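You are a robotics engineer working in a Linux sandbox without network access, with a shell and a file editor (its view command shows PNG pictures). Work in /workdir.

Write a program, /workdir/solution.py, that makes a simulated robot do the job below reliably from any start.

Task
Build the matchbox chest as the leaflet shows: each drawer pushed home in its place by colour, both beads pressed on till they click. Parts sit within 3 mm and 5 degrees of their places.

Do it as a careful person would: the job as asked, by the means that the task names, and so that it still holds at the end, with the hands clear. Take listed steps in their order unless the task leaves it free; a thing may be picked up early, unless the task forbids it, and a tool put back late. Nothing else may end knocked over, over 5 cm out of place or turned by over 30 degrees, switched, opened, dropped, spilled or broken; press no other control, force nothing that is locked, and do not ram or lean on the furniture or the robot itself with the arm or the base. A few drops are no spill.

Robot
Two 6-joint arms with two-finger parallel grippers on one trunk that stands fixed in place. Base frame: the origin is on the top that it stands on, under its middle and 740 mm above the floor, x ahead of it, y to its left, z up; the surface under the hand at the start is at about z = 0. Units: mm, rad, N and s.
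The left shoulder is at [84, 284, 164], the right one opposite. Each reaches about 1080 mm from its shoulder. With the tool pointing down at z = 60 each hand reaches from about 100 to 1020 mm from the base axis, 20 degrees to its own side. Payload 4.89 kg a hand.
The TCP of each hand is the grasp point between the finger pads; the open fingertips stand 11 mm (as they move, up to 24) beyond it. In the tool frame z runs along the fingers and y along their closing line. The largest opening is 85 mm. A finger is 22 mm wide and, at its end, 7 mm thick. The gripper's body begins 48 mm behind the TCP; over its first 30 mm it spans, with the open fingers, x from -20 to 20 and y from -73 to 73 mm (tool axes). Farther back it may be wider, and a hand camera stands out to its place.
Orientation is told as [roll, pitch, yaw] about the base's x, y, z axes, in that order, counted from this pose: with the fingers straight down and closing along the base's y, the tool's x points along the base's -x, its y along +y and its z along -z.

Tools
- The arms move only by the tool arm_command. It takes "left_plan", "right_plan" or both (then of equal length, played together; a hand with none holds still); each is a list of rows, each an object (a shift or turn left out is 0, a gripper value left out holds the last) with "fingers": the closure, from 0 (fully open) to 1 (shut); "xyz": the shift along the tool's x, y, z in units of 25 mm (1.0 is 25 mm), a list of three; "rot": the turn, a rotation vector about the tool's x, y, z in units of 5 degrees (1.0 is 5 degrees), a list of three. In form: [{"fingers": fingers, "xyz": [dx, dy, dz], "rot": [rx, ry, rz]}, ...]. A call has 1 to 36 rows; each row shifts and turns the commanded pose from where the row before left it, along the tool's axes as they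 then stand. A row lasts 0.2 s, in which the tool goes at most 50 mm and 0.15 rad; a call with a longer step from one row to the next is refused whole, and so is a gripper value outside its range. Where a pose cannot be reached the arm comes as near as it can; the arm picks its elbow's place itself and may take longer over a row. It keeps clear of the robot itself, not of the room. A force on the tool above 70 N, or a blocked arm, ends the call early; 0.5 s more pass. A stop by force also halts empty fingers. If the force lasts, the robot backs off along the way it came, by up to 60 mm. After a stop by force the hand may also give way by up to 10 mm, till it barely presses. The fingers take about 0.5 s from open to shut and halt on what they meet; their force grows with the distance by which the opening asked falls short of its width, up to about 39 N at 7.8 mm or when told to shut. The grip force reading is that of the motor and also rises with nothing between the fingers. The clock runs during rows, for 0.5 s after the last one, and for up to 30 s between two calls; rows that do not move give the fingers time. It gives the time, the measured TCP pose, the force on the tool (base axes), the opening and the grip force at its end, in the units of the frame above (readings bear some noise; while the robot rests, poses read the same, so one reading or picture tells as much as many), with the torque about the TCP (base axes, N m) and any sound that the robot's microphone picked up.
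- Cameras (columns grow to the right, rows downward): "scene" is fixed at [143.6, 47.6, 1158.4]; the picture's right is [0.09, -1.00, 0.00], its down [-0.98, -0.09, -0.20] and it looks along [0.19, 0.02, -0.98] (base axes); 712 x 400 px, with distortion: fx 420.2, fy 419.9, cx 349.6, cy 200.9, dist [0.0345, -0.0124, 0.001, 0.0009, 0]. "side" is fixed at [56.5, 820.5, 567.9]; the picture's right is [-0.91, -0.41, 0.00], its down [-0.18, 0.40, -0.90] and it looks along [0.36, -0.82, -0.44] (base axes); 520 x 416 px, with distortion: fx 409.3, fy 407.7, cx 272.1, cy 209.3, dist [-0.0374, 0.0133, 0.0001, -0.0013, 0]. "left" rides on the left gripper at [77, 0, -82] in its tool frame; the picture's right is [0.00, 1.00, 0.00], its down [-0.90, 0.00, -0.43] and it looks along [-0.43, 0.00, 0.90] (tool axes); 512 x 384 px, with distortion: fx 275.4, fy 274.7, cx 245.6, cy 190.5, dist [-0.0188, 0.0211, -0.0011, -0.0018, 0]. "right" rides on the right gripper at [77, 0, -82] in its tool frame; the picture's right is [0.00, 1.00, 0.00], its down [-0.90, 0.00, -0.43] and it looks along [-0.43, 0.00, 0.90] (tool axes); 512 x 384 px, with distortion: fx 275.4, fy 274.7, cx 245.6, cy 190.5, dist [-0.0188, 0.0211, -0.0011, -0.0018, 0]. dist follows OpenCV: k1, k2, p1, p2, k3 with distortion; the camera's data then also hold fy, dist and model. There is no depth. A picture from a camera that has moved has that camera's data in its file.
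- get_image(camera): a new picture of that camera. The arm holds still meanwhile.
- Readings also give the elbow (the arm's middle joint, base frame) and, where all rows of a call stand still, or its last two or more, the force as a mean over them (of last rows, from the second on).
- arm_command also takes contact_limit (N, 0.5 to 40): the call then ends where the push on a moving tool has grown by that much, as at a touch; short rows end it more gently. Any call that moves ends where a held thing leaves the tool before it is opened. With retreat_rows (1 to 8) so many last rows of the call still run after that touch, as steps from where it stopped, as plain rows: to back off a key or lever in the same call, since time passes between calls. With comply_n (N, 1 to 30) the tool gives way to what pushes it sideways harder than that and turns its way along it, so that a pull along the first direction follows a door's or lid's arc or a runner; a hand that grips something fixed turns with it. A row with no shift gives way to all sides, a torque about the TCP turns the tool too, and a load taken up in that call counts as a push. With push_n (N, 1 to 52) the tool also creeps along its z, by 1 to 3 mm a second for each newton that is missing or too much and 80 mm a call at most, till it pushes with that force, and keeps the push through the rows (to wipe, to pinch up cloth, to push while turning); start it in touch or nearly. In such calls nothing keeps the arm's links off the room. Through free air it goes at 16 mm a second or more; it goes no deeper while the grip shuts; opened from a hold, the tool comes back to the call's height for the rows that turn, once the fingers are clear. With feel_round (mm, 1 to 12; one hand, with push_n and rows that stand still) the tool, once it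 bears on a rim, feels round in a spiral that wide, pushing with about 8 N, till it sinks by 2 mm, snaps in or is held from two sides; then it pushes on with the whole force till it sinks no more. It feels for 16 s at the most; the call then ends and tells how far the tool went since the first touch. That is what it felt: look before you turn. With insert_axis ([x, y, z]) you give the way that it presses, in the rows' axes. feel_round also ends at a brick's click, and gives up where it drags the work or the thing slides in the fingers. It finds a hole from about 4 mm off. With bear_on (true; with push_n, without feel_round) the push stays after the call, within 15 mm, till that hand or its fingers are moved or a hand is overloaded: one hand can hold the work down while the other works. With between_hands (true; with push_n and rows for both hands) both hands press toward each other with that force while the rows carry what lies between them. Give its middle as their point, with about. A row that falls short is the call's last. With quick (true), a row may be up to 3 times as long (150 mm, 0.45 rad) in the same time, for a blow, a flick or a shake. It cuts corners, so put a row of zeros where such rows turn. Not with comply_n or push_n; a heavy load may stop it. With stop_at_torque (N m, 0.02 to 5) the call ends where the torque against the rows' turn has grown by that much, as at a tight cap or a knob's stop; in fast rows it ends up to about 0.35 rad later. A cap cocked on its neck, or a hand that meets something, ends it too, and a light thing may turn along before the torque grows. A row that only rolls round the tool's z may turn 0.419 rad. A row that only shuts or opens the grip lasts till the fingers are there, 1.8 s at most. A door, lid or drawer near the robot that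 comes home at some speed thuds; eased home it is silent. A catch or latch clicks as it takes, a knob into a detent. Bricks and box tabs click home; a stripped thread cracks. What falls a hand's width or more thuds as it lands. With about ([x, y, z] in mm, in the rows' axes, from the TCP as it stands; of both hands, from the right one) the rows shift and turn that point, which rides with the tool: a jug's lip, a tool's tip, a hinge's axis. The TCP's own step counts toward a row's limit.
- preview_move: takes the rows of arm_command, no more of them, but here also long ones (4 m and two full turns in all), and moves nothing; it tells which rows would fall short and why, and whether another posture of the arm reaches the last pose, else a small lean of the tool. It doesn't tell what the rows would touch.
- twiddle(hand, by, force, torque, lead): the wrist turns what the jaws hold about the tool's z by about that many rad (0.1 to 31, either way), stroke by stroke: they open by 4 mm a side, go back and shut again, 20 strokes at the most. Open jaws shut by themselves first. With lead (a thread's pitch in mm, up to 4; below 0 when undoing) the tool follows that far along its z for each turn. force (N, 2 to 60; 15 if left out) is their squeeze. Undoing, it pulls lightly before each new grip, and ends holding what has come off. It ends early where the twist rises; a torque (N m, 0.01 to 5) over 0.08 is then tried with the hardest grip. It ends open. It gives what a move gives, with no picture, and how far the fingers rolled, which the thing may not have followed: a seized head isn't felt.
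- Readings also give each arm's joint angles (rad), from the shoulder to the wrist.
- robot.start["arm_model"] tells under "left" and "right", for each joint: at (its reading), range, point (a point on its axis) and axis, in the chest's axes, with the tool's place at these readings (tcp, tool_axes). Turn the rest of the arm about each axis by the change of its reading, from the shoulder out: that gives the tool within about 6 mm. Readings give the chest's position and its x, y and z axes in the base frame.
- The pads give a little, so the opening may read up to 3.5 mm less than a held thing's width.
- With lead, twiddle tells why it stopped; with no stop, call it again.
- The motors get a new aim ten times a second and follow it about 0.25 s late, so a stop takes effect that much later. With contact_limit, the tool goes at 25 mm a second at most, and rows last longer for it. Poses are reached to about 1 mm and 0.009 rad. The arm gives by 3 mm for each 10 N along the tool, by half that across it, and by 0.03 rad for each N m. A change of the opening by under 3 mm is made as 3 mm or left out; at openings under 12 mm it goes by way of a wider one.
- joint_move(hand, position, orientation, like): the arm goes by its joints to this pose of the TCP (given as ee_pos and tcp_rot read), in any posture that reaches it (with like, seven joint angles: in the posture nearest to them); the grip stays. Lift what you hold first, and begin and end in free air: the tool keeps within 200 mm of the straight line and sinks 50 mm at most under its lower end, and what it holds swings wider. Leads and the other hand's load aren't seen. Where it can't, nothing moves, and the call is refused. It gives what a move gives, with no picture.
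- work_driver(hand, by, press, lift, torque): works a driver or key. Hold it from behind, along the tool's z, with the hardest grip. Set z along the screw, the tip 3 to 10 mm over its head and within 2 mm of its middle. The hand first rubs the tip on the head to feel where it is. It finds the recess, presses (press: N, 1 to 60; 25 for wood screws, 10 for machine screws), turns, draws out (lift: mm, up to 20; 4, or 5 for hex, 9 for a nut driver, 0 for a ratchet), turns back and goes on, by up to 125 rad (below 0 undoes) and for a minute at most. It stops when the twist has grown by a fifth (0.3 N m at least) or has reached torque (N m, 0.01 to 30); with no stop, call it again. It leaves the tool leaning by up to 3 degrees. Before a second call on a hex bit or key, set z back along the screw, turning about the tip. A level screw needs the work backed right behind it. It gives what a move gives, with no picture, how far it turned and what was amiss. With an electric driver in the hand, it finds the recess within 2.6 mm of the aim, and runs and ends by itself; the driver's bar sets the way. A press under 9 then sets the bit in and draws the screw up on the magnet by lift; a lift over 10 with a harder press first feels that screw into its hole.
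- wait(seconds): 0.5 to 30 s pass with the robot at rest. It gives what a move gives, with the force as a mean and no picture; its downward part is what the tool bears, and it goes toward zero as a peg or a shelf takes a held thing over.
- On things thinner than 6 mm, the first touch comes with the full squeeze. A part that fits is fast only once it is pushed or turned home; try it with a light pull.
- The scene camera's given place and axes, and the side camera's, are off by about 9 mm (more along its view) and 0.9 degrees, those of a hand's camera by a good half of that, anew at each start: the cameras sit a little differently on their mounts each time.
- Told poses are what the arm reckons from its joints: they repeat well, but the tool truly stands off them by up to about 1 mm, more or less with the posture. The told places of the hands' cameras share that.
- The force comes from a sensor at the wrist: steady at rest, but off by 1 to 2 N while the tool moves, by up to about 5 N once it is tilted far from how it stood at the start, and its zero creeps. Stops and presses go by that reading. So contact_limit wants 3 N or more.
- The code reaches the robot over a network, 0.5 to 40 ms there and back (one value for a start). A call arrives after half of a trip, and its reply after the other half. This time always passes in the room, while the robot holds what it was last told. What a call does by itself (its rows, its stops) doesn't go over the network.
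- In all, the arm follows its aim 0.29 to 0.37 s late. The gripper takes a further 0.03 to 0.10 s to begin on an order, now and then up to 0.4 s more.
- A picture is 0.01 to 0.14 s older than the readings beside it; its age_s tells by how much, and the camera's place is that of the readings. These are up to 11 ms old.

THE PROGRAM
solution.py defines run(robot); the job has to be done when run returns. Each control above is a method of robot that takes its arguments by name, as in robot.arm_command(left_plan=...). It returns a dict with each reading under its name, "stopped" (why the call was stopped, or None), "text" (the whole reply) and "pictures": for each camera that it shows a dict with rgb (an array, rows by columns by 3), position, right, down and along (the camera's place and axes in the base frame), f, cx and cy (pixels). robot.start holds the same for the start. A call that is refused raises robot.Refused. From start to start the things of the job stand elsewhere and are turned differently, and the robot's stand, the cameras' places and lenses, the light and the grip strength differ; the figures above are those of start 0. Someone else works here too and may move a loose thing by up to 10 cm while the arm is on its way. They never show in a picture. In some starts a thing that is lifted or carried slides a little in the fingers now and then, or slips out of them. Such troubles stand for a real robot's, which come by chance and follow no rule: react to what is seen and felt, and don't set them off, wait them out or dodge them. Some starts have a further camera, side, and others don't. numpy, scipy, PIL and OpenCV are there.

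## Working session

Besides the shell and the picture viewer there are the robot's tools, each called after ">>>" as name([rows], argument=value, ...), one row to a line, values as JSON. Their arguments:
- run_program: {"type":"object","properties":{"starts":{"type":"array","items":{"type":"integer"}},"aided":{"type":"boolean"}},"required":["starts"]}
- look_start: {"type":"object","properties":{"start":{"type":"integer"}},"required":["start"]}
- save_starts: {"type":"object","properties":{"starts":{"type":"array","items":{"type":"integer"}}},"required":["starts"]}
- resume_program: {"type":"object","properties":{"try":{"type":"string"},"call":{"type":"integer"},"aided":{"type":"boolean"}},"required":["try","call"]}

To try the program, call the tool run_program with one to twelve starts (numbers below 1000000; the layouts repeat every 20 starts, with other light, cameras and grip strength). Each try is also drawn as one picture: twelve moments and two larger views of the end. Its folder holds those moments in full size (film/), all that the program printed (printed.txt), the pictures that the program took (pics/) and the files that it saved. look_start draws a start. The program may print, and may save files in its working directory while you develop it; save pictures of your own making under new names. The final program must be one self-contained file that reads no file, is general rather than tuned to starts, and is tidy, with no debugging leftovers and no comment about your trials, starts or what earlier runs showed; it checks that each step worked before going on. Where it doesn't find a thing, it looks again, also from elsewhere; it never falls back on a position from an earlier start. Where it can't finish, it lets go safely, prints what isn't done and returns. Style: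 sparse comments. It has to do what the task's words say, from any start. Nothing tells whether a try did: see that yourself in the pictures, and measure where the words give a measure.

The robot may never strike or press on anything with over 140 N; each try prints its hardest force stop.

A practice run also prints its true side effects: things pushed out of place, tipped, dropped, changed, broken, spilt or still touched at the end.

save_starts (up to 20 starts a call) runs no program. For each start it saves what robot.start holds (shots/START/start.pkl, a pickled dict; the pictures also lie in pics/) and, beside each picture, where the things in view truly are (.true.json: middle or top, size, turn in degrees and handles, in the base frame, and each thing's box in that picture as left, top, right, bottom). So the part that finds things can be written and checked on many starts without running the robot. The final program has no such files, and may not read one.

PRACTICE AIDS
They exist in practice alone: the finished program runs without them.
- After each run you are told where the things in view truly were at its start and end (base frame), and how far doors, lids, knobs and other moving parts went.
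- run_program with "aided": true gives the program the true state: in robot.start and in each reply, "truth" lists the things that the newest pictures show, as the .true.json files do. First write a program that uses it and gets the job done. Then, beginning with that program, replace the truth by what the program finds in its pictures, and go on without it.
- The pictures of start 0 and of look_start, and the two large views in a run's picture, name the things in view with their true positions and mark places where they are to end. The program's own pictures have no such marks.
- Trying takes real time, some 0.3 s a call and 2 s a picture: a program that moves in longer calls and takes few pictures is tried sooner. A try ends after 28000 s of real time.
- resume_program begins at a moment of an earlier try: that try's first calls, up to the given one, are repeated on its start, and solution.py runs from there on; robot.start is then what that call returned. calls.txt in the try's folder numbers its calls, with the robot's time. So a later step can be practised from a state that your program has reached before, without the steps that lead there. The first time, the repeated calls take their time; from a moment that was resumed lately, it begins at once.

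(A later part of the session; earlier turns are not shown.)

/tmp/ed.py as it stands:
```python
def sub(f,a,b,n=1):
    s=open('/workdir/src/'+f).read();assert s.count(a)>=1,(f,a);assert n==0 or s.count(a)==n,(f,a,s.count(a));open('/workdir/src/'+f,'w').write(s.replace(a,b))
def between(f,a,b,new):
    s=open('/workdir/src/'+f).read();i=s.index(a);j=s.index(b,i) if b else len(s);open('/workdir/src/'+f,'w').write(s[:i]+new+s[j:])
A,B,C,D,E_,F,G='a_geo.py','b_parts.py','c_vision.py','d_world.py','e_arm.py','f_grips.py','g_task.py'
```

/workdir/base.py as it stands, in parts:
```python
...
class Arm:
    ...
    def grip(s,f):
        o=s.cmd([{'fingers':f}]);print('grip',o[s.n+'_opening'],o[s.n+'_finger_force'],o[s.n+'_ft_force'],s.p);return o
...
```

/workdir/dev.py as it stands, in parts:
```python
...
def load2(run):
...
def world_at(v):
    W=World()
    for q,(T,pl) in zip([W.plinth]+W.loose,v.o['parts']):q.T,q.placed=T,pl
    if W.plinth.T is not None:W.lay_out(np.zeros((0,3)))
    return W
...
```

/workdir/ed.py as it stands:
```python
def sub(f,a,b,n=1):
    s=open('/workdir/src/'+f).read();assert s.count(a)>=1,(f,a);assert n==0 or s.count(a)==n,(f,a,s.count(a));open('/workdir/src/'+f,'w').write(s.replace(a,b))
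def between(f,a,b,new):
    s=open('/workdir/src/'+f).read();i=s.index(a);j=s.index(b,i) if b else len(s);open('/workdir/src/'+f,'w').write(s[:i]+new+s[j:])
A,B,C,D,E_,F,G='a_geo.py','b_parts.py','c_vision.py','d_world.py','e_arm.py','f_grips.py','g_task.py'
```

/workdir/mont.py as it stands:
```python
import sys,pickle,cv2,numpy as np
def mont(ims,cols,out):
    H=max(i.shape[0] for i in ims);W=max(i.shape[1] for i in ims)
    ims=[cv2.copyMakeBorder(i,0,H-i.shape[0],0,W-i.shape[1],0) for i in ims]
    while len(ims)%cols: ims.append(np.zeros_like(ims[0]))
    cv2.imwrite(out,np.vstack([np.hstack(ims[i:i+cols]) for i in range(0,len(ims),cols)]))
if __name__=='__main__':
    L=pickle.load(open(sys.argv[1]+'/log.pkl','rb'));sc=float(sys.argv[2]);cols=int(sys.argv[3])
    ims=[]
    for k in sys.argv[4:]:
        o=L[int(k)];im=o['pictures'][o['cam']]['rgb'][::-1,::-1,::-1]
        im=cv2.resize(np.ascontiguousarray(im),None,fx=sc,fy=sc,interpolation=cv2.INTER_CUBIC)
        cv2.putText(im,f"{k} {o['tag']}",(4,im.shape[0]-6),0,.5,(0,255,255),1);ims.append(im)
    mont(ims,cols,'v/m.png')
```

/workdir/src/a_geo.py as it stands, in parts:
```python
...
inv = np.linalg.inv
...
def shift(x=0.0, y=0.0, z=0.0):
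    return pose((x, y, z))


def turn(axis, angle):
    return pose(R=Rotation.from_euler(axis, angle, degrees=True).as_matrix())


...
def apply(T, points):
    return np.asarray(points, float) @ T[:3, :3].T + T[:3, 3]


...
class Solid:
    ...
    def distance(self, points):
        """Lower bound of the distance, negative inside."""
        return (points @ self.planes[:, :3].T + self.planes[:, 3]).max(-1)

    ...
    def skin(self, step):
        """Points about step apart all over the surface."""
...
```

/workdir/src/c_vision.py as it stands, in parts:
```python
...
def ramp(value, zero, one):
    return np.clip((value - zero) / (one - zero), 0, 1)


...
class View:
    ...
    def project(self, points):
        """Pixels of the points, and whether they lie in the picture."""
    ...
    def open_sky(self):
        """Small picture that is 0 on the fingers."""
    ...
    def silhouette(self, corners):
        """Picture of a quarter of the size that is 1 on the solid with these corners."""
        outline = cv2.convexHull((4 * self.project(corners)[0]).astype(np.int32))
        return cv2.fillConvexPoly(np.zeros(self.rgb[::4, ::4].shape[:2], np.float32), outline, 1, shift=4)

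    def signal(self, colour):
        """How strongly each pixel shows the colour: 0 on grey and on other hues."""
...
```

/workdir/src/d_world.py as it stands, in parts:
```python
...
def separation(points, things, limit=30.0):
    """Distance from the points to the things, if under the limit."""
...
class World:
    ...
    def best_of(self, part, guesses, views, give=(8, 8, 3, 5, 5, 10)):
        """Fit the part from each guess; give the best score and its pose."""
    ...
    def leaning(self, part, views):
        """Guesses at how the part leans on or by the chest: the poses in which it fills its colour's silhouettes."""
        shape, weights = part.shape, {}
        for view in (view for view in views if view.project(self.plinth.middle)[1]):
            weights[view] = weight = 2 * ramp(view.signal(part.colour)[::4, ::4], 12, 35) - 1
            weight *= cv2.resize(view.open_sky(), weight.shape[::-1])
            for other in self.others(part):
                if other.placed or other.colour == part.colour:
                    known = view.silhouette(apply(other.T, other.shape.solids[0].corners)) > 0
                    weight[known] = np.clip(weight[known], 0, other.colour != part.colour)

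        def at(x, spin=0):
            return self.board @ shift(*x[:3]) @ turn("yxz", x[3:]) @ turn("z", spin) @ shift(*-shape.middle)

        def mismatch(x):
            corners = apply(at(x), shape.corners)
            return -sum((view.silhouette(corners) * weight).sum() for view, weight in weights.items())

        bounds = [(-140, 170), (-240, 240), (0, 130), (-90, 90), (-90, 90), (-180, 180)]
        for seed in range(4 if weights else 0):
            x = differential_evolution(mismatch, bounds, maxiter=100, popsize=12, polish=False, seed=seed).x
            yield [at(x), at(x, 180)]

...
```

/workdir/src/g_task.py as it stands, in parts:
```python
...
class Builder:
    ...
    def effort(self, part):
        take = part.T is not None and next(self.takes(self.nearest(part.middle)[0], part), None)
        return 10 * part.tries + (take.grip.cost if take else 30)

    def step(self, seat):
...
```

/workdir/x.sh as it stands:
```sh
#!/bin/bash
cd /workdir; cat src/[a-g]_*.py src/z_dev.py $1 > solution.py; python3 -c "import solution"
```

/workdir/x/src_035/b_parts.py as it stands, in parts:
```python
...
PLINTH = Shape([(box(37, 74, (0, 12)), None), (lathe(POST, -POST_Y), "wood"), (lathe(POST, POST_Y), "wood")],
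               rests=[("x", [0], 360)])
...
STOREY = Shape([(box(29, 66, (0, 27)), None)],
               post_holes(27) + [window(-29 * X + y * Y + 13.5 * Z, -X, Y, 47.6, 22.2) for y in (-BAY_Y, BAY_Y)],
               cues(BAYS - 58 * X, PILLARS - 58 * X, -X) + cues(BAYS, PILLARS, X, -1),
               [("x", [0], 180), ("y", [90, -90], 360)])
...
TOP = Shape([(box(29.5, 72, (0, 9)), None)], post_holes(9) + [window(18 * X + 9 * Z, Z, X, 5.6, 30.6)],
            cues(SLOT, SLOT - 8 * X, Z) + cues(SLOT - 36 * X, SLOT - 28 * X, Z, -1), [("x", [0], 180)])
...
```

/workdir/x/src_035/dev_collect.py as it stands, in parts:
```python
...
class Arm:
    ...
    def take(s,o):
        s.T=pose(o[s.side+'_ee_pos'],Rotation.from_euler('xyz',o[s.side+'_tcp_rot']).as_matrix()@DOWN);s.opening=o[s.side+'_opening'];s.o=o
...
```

View /workdir/v/m.png

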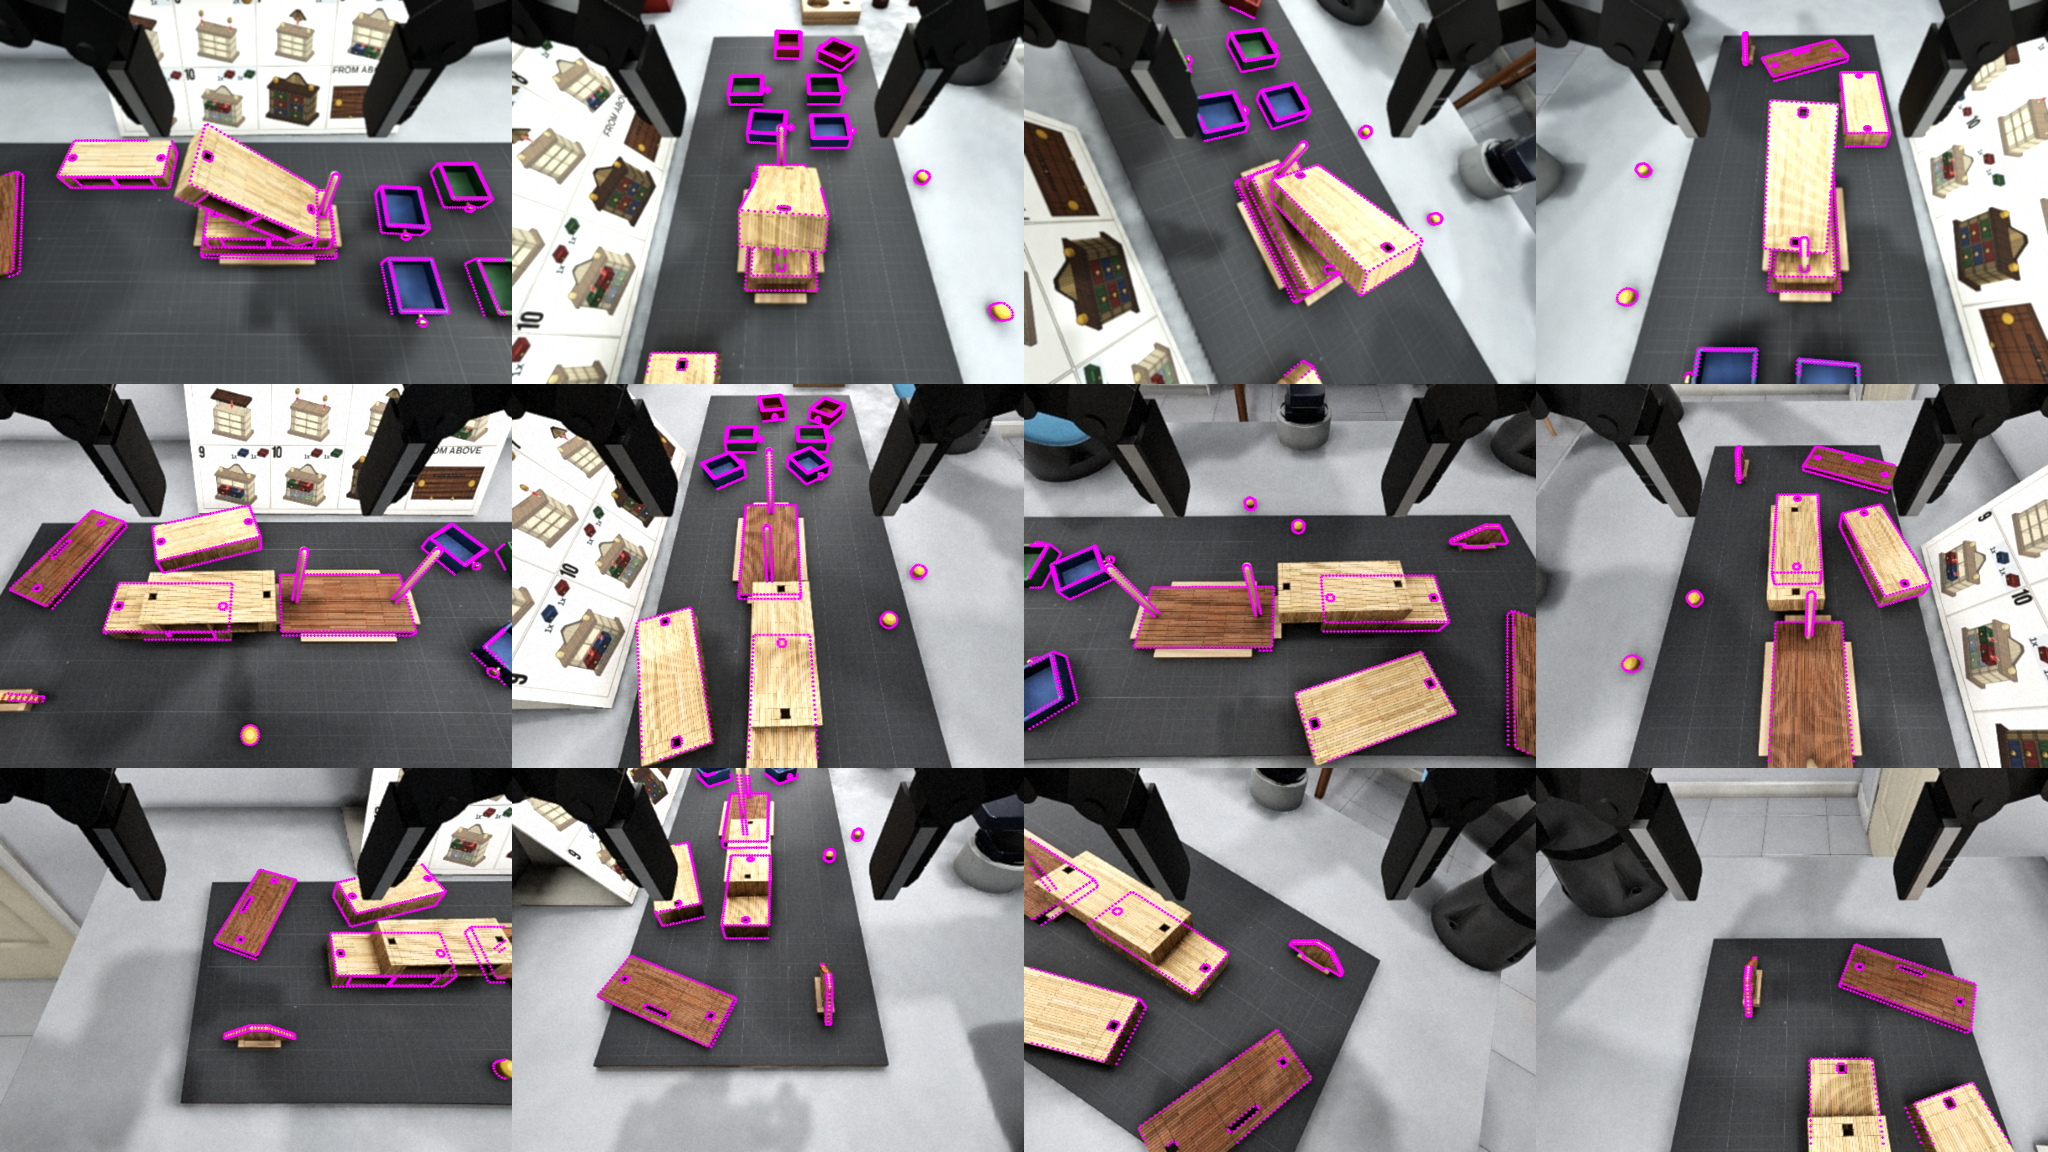

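```bash
cd /workdir && cat > t54.py <<'E'
from dev import *
def leaning(self, part, views, K=3, seeds=4, pop=12, tol=0.01):
        shape, weights, others = part.shape, {}, self.others(part)
        for view in (view for view in views if view.project(self.plinth.middle)[1]):
            weights[view] = weight = 2 * ramp(view.signal(part.colour)[::4, ::4], 12, 35) - 1
            weight *= cv2.resize(view.open_sky(), weight.shape[::-1])
            for other in others:
                if other.placed or other.colour == part.colour:
                    known = view.silhouette(apply(other.T, other.shape.solids[0].corners)) > 0
                    weight[known] = np.clip(weight[known], 0, other.colour != part.colour)
        big=[(o.shape.solids[0],inv(o.T)) for o in others if o.shape in (STOREY,TOP,PLINTH)]
        pts=shape.skin[::len(shape.skin)//80]
        def at(x, spin=0):
            return self.board @ shift(*x[:3]) @ turn("yxz", x[3:]) @ turn("z", spin) @ shift(*-shape.middle)
        def mismatch(x):
            T=at(x)
            corners = apply(T, shape.corners)
            pen=sum(np.minimum(s.distance(apply(I@T,pts))+1,0).sum() for s,I in big)+np.minimum(apply(T,pts)[:,2]-8,0).sum()
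            return -sum((view.silhouette(corners) * weight).sum() for view, weight in weights.items())-K*pen
        bounds = [(-140, 170), (-240, 240), (0, 130), (-90, 90), (-90, 90), (-180, 180)]
        for seed in range(seeds):
            r = differential_evolution(mismatch, bounds, maxiter=100, popsize=pop, polish=False, seed=seed,tol=tol)
            yield r,[at(r.x), at(r.x, 180)]
        cv2.imwrite('v/w.png',cv2.resize(np.hstack([(w*127+128).astype(np.uint8)[::-1,::-1] for w in list(weights.values())[:4]]),None,fx=3,fy=3,interpolation=0))
for run,a,b in (('037_start8',46,50),('035_start82',60,64),('037_start0',43,59),('037_start0',39,43)):
    V,cams=load2(run);vs=V[a:b];W=world_at(vs[0]);p=[q for q in W.loose if q.T is None][0]
    for K in (0,2):
      t=time.time()
      for r,g in leaning(W,p,vs,K):
        s,T=W.best_of(p,g,vs)
        print(run,K,round(r.fun),r.nit,apply(g[0],p.shape.middle).round(),r.x[3:].round(),'->',round(s,2),apply(T,p.shape.middle).round(),round(time.time()-t))
E
OMP_NUM_THREADS=1 python3 t54.py
```

```text
037_start8 0 -1268 67 [384. -60. 104.] [ -0. -40. 175.] -> 0.71 [384. -60. 104.] 2
037_start8 0 -1265 36 [383. -60. 104.] [ 2. 41. -5.] -> 0.71 [384. -60. 104.] 3
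037_start8 0 -1271 56 [384. -60. 104.] [  1. -39. 176.] -> 0.71 [384. -60. 104.] 4
037_start8 0 -1267 56 [383. -60. 104.] [ 0. 39. -5.] -> 0.71 [384. -60. 104.] 6
037_start8 2 -801 47 [396. -21.  91.] [  4. -71. -45.] -> 0.17 [395. -22.  91.] 1
037_start8 2 -1264 40 [384. -60. 104.] [-1. 40. -4.] -> 0.71 [384. -60. 104.] 2
037_start8 2 -1268 48 [383. -60. 103.] [  1. -40. 175.] -> 0.71 [384. -60. 104.] 4
037_start8 2 -1271 37 [384. -60. 104.] [-1. 40. -5.] -> 0.71 [384. -60. 104.] 5
035_start82 0 -886 59 [407. -21.  72.] [ -0. -55. -11.] -> 0.9 [408. -21.  73.] 2
035_start82 0 -887 48 [407. -21.  73.] [ -2. -54. -11.] -> 0.9 [408. -21.  73.] 3
035_start82 0 -216 75 [ 558. -229.   96.] [ -18.  -87. -113.] -> 0.0 [ 558. -229.   96.] 5
035_start82 0 -886 47 [407. -21.  73.] [ -3. -54. -11.] -> 0.9 [408. -21.  73.] 6
035_start82 2 0 41 [ 407. -355.  137.] [ 30.  11. -87.] -> 0.0 [ 407. -355.  137.] 1
035_start82 2 -891 72 [407. -21.  74.] [ -1. -55. -10.] -> 0.9 [408. -21.  73.] 3
035_start82 2 -219 78 [ 559. -230.  100.] [ -5. -87. -95.] -> 0.0 [ 559. -230.  100.] 5
035_start82 2 -220 81 [ 557. -230.   98.] [ 1. 86. 87.] -> 0.0 [ 557. -230.   98.] 7
037_start0 0 -1412 30 [376. -62.  39.] [ 2. 15. -1.] -> 0.17 [377. -62.  37.] 2
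037_start0 0 -1413 46 [376. -65.  50.] [-37.   5.  -1.] -> 0.1 [375. -64.  52.] 4
037_start0 0 -1409 33 [389. -64.  37.] [-14.  12.  13.] -> 0.14 [387. -65.  33.] 6
037_start0 0 -1408 38 [378. -63.  43.] [-17.  11.  -1.] -> 0.17 [375. -62.  46.] 8
037_start0 2 -1396 40 [383. -61.  46.] [0. 8. 8.] -> 0.15 [382. -59.  46.] 2
037_start0 2 -1404 33 [384. -66.  48.] [   1.   -3. -172.] -> 0.24 [384. -66.  49.] 4
037_start0 2 -1403 34 [384. -63.  51.] [10.  4.  8.] -> 0.22 [384. -66.  49.] 6
037_start0 2 -1404 43 [384. -63.  51.] [3. 3. 8.] -> 0.25 [384. -66.  50.] 8
037_start0 0 -831 47 [378. -59.  50.] [-12.   4.   2.] -> 0.27 [377. -57.  52.] 1
037_start0 0 -831 42 [376. -59.  46.] [-2.  7.  1.] -> 0.27 [377. -58.  52.] 3
037_start0 0 -827 45 [377. -54.  49.] [-24.   3.   2.] -> 0.29 [378. -54.  51.] 4
037_start0 0 -832 52 [377. -57.  51.] [   3.   -1. -179.] -> 0.27 [377. -55.  52.] 5
037_start0 2 -832 52 [377. -61.  49.] [-11.   2.   3.] -> 0.27 [377. -59.  52.] 1
037_start0 2 -834 52 [378. -53.  50.] [-8.  2.  1.] -> 0.28 [377. -53.  52.] 3
037_start0 2 -835 38 [377. -62.  49.] [-8.  4.  1.] -> 0.27 [377. -59.  52.] 4
037_start0 2 -832 50 [377. -62.  50.] [-11.   3.   3.] -> 0.27 [377. -59.  52.] 5
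```

View /workdir/v/w.png

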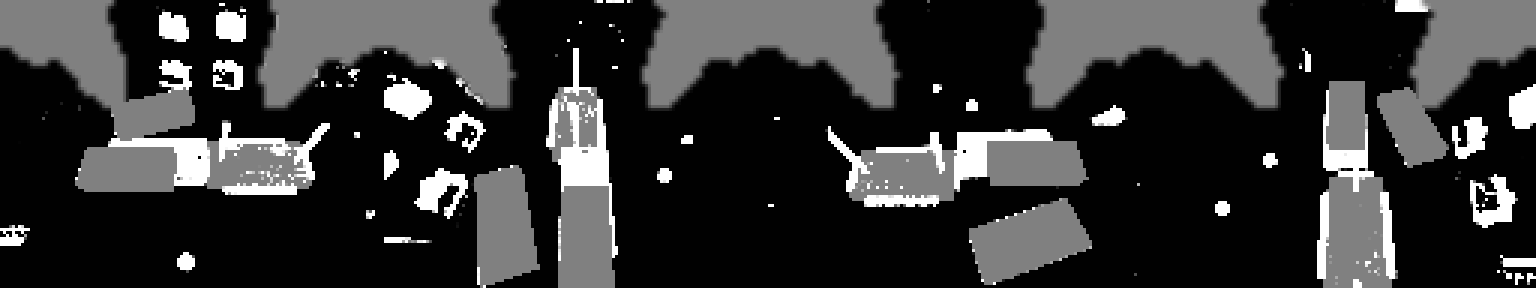

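```bash
cd /workdir && sed -i 's/if other.placed or other.colour == part.colour:/if other.shape is STOREY or other.colour == part.colour:/' t54.py && OMP_NUM_THREADS=1 python3 t54.py
```

```text
037_start8 0 -1266 54 [384. -60. 104.] [-1. 39. -4.] -> 0.71 [384. -60. 104.] 2
037_start8 0 -1264 48 [384. -60. 105.] [  1. -39. 176.] -> 0.71 [384. -60. 104.] 3
037_start8 0 -1271 55 [383. -60. 103.] [ -0. -39. 175.] -> 0.71 [384. -60. 104.] 4
037_start8 0 -1246 62 [386. -60. 104.] [  0. -38. 179.] -> 0.71 [384. -60. 104.] 6
037_start8 2 -1218 68 [386. -61. 104.] [   2.  -39. -180.] -> 0.71 [384. -60. 104.] 2
037_start8 2 -1270 56 [384. -60. 103.] [-1. 39. -5.] -> 0.71 [384. -60. 104.] 3
037_start8 2 -1267 35 [384. -61. 104.] [  2. -39. 175.] -> 0.71 [384. -60. 104.] 4
037_start8 2 -1268 38 [384. -60. 104.] [-1. 39. -4.] -> 0.71 [384. -60. 104.] 5
035_start82 0 -886 59 [407. -21.  72.] [ -0. -55. -11.] -> 0.9 [408. -21.  73.] 2
035_start82 0 -887 48 [407. -21.  73.] [ -2. -54. -11.] -> 0.9 [408. -21.  73.] 3
035_start82 0 -216 75 [ 558. -229.   96.] [ -18.  -87. -113.] -> 0.0 [ 558. -229.   96.] 5
035_start82 0 -886 47 [407. -21.  73.] [ -3. -54. -11.] -> 0.9 [408. -21.  73.] 6
035_start82 2 0 41 [ 407. -355.  137.] [ 30.  11. -87.] -> 0.0 [ 407. -355.  137.] 1
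035_start82 2 -891 72 [407. -21.  74.] [ -1. -55. -10.] -> 0.9 [408. -21.  73.] 3
035_start82 2 -219 78 [ 559. -230.  100.] [ -5. -87. -95.] -> 0.0 [ 559. -230.  100.] 5
035_start82 2 -220 81 [ 557. -230.   98.] [ 1. 86. 87.] -> 0.0 [ 557. -230.   98.] 7
037_start0 0 -1247 40 [375.  26.  53.] [2. 0. 1.] -> 0.82 [375.  26.  53.] 2
037_start0 0 -1248 48 [376.  27.  54.] [-1. -0.  1.] -> 0.85 [375.  26.  53.] 5
037_start0 0 -1249 49 [375.  27.  53.] [-1. -1.  1.] -> 0.85 [375.  26.  53.] 7
037_start0 0 -1249 47 [375.  27.  54.] [-0.  2.  1.] -> 0.85 [375.  26.  53.] 10
037_start0 2 -1248 44 [375.  25.  54.] [0. 1. 1.] -> 0.82 [375.  26.  53.] 2
037_start0 2 -1251 47 [375.  27.  54.] [   0.    0. -179.] -> 0.85 [375.  26.  53.] 5
037_start0 2 -1242 42 [375.  27.  53.] [ 0. -1.  1.] -> 0.85 [375.  26.  53.] 7
037_start0 2 -1249 45 [375.  26.  54.] [-0. -1.  2.] -> 0.82 [375.  26.  53.] 9
037_start0 0 -803 70 [375.  24.  52.] [3. 3. 1.] -> 0.71 [375.  27.  53.] 2
037_start0 0 -807 41 [374.  23.  54.] [12.  2.  1.] -> 0.71 [375.  27.  53.] 3
037_start0 0 -7 100 [ 554. -187.  140.] [ -1. -69. -74.] -> 0.0 [ 554. -187.  140.] 6
037_start0 0 -527 57 [377. -14.  25.] [  75.  -86. -154.] -> 0.24 [379. -15.  20.] 7
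037_start0 2 -10 100 [ 553. -199.  133.] [ 23. -64. -51.] -> 0.0 [ 553. -199.  133.] 3
037_start0 2 -801 71 [376.  26.  54.] [  -1.   -3. -179.] -> 0.71 [375.  27.  53.] 5
037_start0 2 -7 100 [ 305. -359.  142.] [  60.  -19. -133.] -> 0.0 [ 305. -359.  142.] 7
037_start0 2 -800 43 [376.  24.  53.] [-1.  3.  1.] -> 0.71 [375.  27.  53.] 8
```

```bash
cd /workdir && cat > /tmp/e.py <<'E'
from ed import *
sub(D,"if other.placed or other.colour == part.colour:","if other.shape is STOREY or other.colour == part.colour:")
sub(D,"for seed in range(4 if weights else 0)","for seed in range(5 if weights else 0)")
sub(G,'''        return 10 * part.tries + (take.grip.cost if take else 30)
''','''        if not take:
            return 10 * part.tries + 30
        buried = separation(apply(shift(z=10) @ part.T, part.shape.skin), self.world.others(part)) < 0
        return 10 * part.tries + take.grip.cost + 50 * buried
''')
E
PYTHONPATH=. python3 /tmp/e.py; for d in runs/*/; do [ -f $d/dbg.txt ] && awk -v d=$d '/DROP (storey|top)/{s=$0; sub(/^\[[^]]*\] /,"",s); w=1} w&&/found again (storey|top)/{t=$0; sub(/^\[[^]]*\] /,"",t); print d, s, " => ", t; w=0}' $d/dbg.txt; done | cut -c1-170
```

```text
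runs/016_start4/ DROP storey [375.8  75.3  61.4] y-90 t0 49.2 stopped in row 3 (left hand): the held thing left the tool; the commanded pose is now the measured one  =>  
runs/017_start12/ DROP top [342.3 261.5  51.3] y-47 t0 48.0  =>  found again top [341.9 262.   16.7] y-47 t0
runs/018_start10/ FORCED DROP storey [342.5 -62.1 145.9] y-76 t2 5 8  =>  found again storey [280.5  32.   24.9] y129 t0
runs/018_start10/ FORCED DROP storey [463.4  10.6 141.1] y-90 t0 1 4  =>  found again storey [501.6  75.7  25.7] y89 t1
runs/018_start10/ FORCED DROP top [387.   21.6 138.2] y-118 t0 5 8  =>  found again top [385.3 117.4  16.5] y-136 t0
runs/018_start5/ FORCED DROP storey [333.1  57.6 155.8] y-90 t0 3 6  =>  found again storey [326.9 171.9  26.4] y-89 t0
runs/018_start5/ FORCED DROP storey [338.8 -21.1 156.6] y-90 t0 15 18  =>  found again storey [254.4   3.1  26. ] y93 t1
runs/018_start5/ FORCED DROP top [343.6 215.3 141.3] y-2 t4 10 13  =>  found again top [345.1 267.4  16.9] y18 t0
runs/018_start7/ FORCED DROP storey [389.9 -69.8 156.5] y-90 t0 12 15  =>  found again storey [474.6 -83.   25.8] y88 t0
runs/018_start7/ FORCED DROP storey [386.6  65.4 153.8] y33 t0 6 9  =>  found again storey [384.8  95.6  25.6] y-119 t0
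runs/018_start7/ DROP top [415.2  32.1 141. ] y-33 t0 50.4  =>  found again top [421.2  54.9  16.4] y-19 t0
runs/018_start8/ FORCED DROP storey [367.6  72.2 153.8] y-149 t0 3 6  =>  found again storey [360.5 126.9  26. ] y-165 t0
runs/018_start8/ FORCED DROP top [389.2 -71.4 146.9] y-91 t0 18 21  =>  found again top [389.1 -71.1 125.1] y-91 t0
runs/021_start12/ FORCED DROP storey [ 340.1 -119.4  156.3] y-90 t0 5 8  =>  found again storey [340.5   7.5  32.6] y-96 t5
runs/021_start15/ FORCED DROP storey [339.  -14.1 149.6] y-33 t0 15 18  =>  found again storey [318.5  26.8  25.3] y165 t0
runs/021_start17/ FORCED DROP storey [390.  -69.7 156.3] y-90 t0 6 9  =>  found again storey [305.  -27.5  24.4] y-98 t0
runs/021_start17/ FORCED DROP storey [384.1 -13.3 155.4] y-42 t0 15 18  =>  found again storey [397.5  67.2  24.9] y160 t0
runs/021_start17/ DROP storey [304.  -28.4  60.8] y-98 t0 49.1  =>  found again storey [304.8 -28.   24.8] y83 t0
runs/021_start17/ FORCED DROP top [430.2 113.7 141.1] y-123 t5 7 10  =>  found again top [457.2 224.8  15.6] y-143 t1
runs/021_start17/ DROP top [408.4  12.1 141.3] y-105 t0 50.8  =>  found again top [445.   63.5  22.2] y-106 t5
runs/021_start3/ FORCED DROP storey [202.6 117.7 115.7] y-157 t5 0 3  =>  found again storey [182.4 142.2  21.2] y-162 t6
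runs/021_start7/ FORCED DROP storey [389.3 -70.5 155.9] y-90 t0 23 26  =>  found again storey [499.1 -61.1  25.4] y74 t0
runs/021_start7/ FORCED DROP storey [432.1  27.2 144.9] y-90 t0 2 5  =>  found again storey [467.2 121.9  25.8] y88 t0
runs/021_start7/ DROP top [390.3 -70.8 147.3] y-90 t0 49.1  =>  found again top [451.  -72.6  22.4] y-88 t13
runs/021_start8/ FORCED DROP storey [369.3  67.2 154.5] y-146 t0 3 6  =>  found again storey [360.2 120.1  25.9] y-169 t0
runs/021_start8/ FORCED DROP top [389.1 -70.8 146.8] y-90 t0 16 19  =>  found again top [388.8 -65.5 129.3] y-88 t1
runs/022_start23/ DROP storey [373.4  40.4  73.3] y-93 t0 49.2  =>  found again storey [368.9  44.9  25.8] y-118 t0
runs/022_start29/ DROP top [367.2 150.3  64.7] y5 t0 49.7  =>  found again top [362.2 175.4  16.6] y19 t1
runs/022_start30/ DROP storey [301.9  70.4  82.9] y-66 t3 50.3  =>  found again storey [260.7  87.6  25.3] y-52 t0
runs/023_start30/ DROP storey [375.5  31.7 153.4] y-90 t0 49.1  =>  found again storey [374.4  37.9  25.7] y90 t0
runs/023_start31/ DROP storey [375.4  74.3  61.1] y-90 t0 47.1  =>  found again storey [374.8  74.   25.8] y-90 t0
runs/023_start31/ DROP top [395.5 169.9  64.8] y20 t0 50.8  =>  found again top [387.9 199.1  16.3] y33 t0
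runs/023_start41/ DROP storey [273.6  40.2  73.9] y13 t0 49.2  =>  found again storey [255.6  39.1  25. ] y-149 t0
runs/026_start7/ DROP storey [473.5 125.1  60.6] y-90 t0 47.2  =>  found again storey [472.  125.1  26.1] y89 t1
runs/032_start72/ DROP storey [330.9 -30.9 154.8] y-90 t0 49.1  =>  found again storey [325.9  35.6  25.5] y-91 t0
runs/035_start70/ DROP storey [379.7 -22.1 155.1] y-90 t0 49.1  =>  found again storey [375.   38.7  26.2] y-90 t0
runs/035_start78/ DROP storey [375.9  74.8  60.8] y-90 t0 49.2  =>  found again storey [376.5  74.6  25.8] y-90 t0
runs/035_start82/ DROP top [385.4 -80.2 147.6] y-90 t0 49.6  =>  found again top None
runs/035_start90/ DROP top [378.9 142.7  64.8] y-128 t0 50.1  =>  found again top [381.6 185.1  16.5] y-144 t0
runs/035_start90/ DROP top [374.   39.8  89.4] y-90 t0 50.4  =>  found again top [375.2  66.6  16.4] y-100 t0
runs/037_start0/ FORCED DROP storey [381.1 -28.8 154.4] y-90 t0 12 14  =>  found again storey None
runs/037_start0/ FORCED DROP top [ 391.  -121.4  146.9] y-90 t0 19 21  =>  found again top [275.6 -60.8  16.1] y87 t0
runs/037_start1/ DROP storey [274.8  39.2  74.1] y11 t0 49.1  =>  found again storey [254.1  40.2  25.6] y-147 t0
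runs/037_start1/ FORCED DROP storey [ 389.9 -120.1  155.4] y-90 t0 25 27  =>  found again storey [381.6 -97.8 121.9] y-88 t29
runs/037_start1/ FORCED DROP top [ 389.9 -120.8  148.1] y-90 t0 21 23  =>  found again top [ 389.3 -120.7  128.7] y-90 t0
runs/037_start10/ FORCED DROP storey [384.  -52.1 154.7] y-90 t0 12 14  =>  found again storey [393.2   6.5  58. ] y-96 t31
runs/037_start10/ FORCED DROP top [386.8 -98.5 146.8] y-90 t0 18 20  =>  found again top [385.7 -35.5  79.5] y-90 t67
runs/037_start11/ FORCED DROP storey [ 389.8 -120.1  156.5] y-90 t0 17 19  =>  found again storey [262.5 -94.8  25.4] y95 t0
runs/037_start11/ FORCED DROP top [386.4 -75.5 146.8] y-90 t0 11 13  =>  found again top [386.9 -27.5  77.5] y-103 t62
runs/037_start2/ FORCED DROP storey [340.2 -71.2 139.1] y-69 t1 10 12  =>  found again storey [298.7 -41.6  31.9] y-60 t6
runs/037_start2/ FORCED DROP top [383.4 -51.6 145.6] y-91 t0 18 20  =>  found again top [394.9  18.9  22.4] y-90 t5
runs/037_start3/ FORCED DROP storey [ 389.8 -120.8  156. ] y-90 t0 25 27  =>  found again storey [480.  -93.2  25.6] y92 t0
runs/037_start3/ FORCED DROP top [386.3 -75.3 145.4] y-90 t0 27 29  =>  found again top [386.2 -21.4  74.7] y-100 t57
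runs/037_start4/ FORCED DROP storey [384.1 -73.1 155.1] y-90 t0 28 30  =>  found again storey [390.2 -11.6  96.3] y-106 t46
runs/037_start4/ DROP storey [383.4 -53.9 155.1] y-90 t0 49.2  =>  found again storey [ 390.3 -119.    65.4] y-90 t1
runs/037_start5/ FORCED DROP storey [244.6  25.8 123.4] y-45 t2 8 10  =>  found again storey [213.9  40.9  25.7] y-25 t0
runs/037_start5/ FORCED DROP top [334.7  25.  154.5] y-90 t0 29 31  =>  found again top [335.9  76.2  76.1] y-110 t60
runs/037_start6/ FORCED DROP storey [330.4 -29.2 160. ] y-90 t0 22 24  =>  found again storey [327.3  23.   31.7] y-96 t5
runs/037_start6/ FORCED DROP top [ 340.1 -121.   146.9] y-90 t0 21 23  =>  found again top [275.8 -74.8  22.7] y-90 t12
runs/037_start7/ FORCED DROP storey [385.2 -25.7 155.6] y-90 t0 13 15  =>  found again storey [378.2  30.1  81.7] y-80 t62
runs/037_start7/ DROP top [483.9 307.3  52.4] y124 t0 50.1  =>  found again top [483.3 306.9  16.5] y123 t0
runs/037_start7/ FORCED DROP top [389.8 -70.  147.4] y-90 t0 18 20  =>  found again top [389.1 -63.8 128.5] y-90 t0
runs/037_start8/ FORCED DROP storey [388.1 -71.  156.3] y-91 t0 22 24  =>  found again storey [ 281.8 -530.4    9.2] y2 t2
runs/037_start9/ FORCED DROP storey [ 390.3 -120.3  159.5] y-90 t0 21 23  =>  found again storey [ 389.4 -119.3   66.7] y-90 t2
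```

```bash
cd /workdir && ./x.sh x/drop2.py
```

```text
(no output)
```

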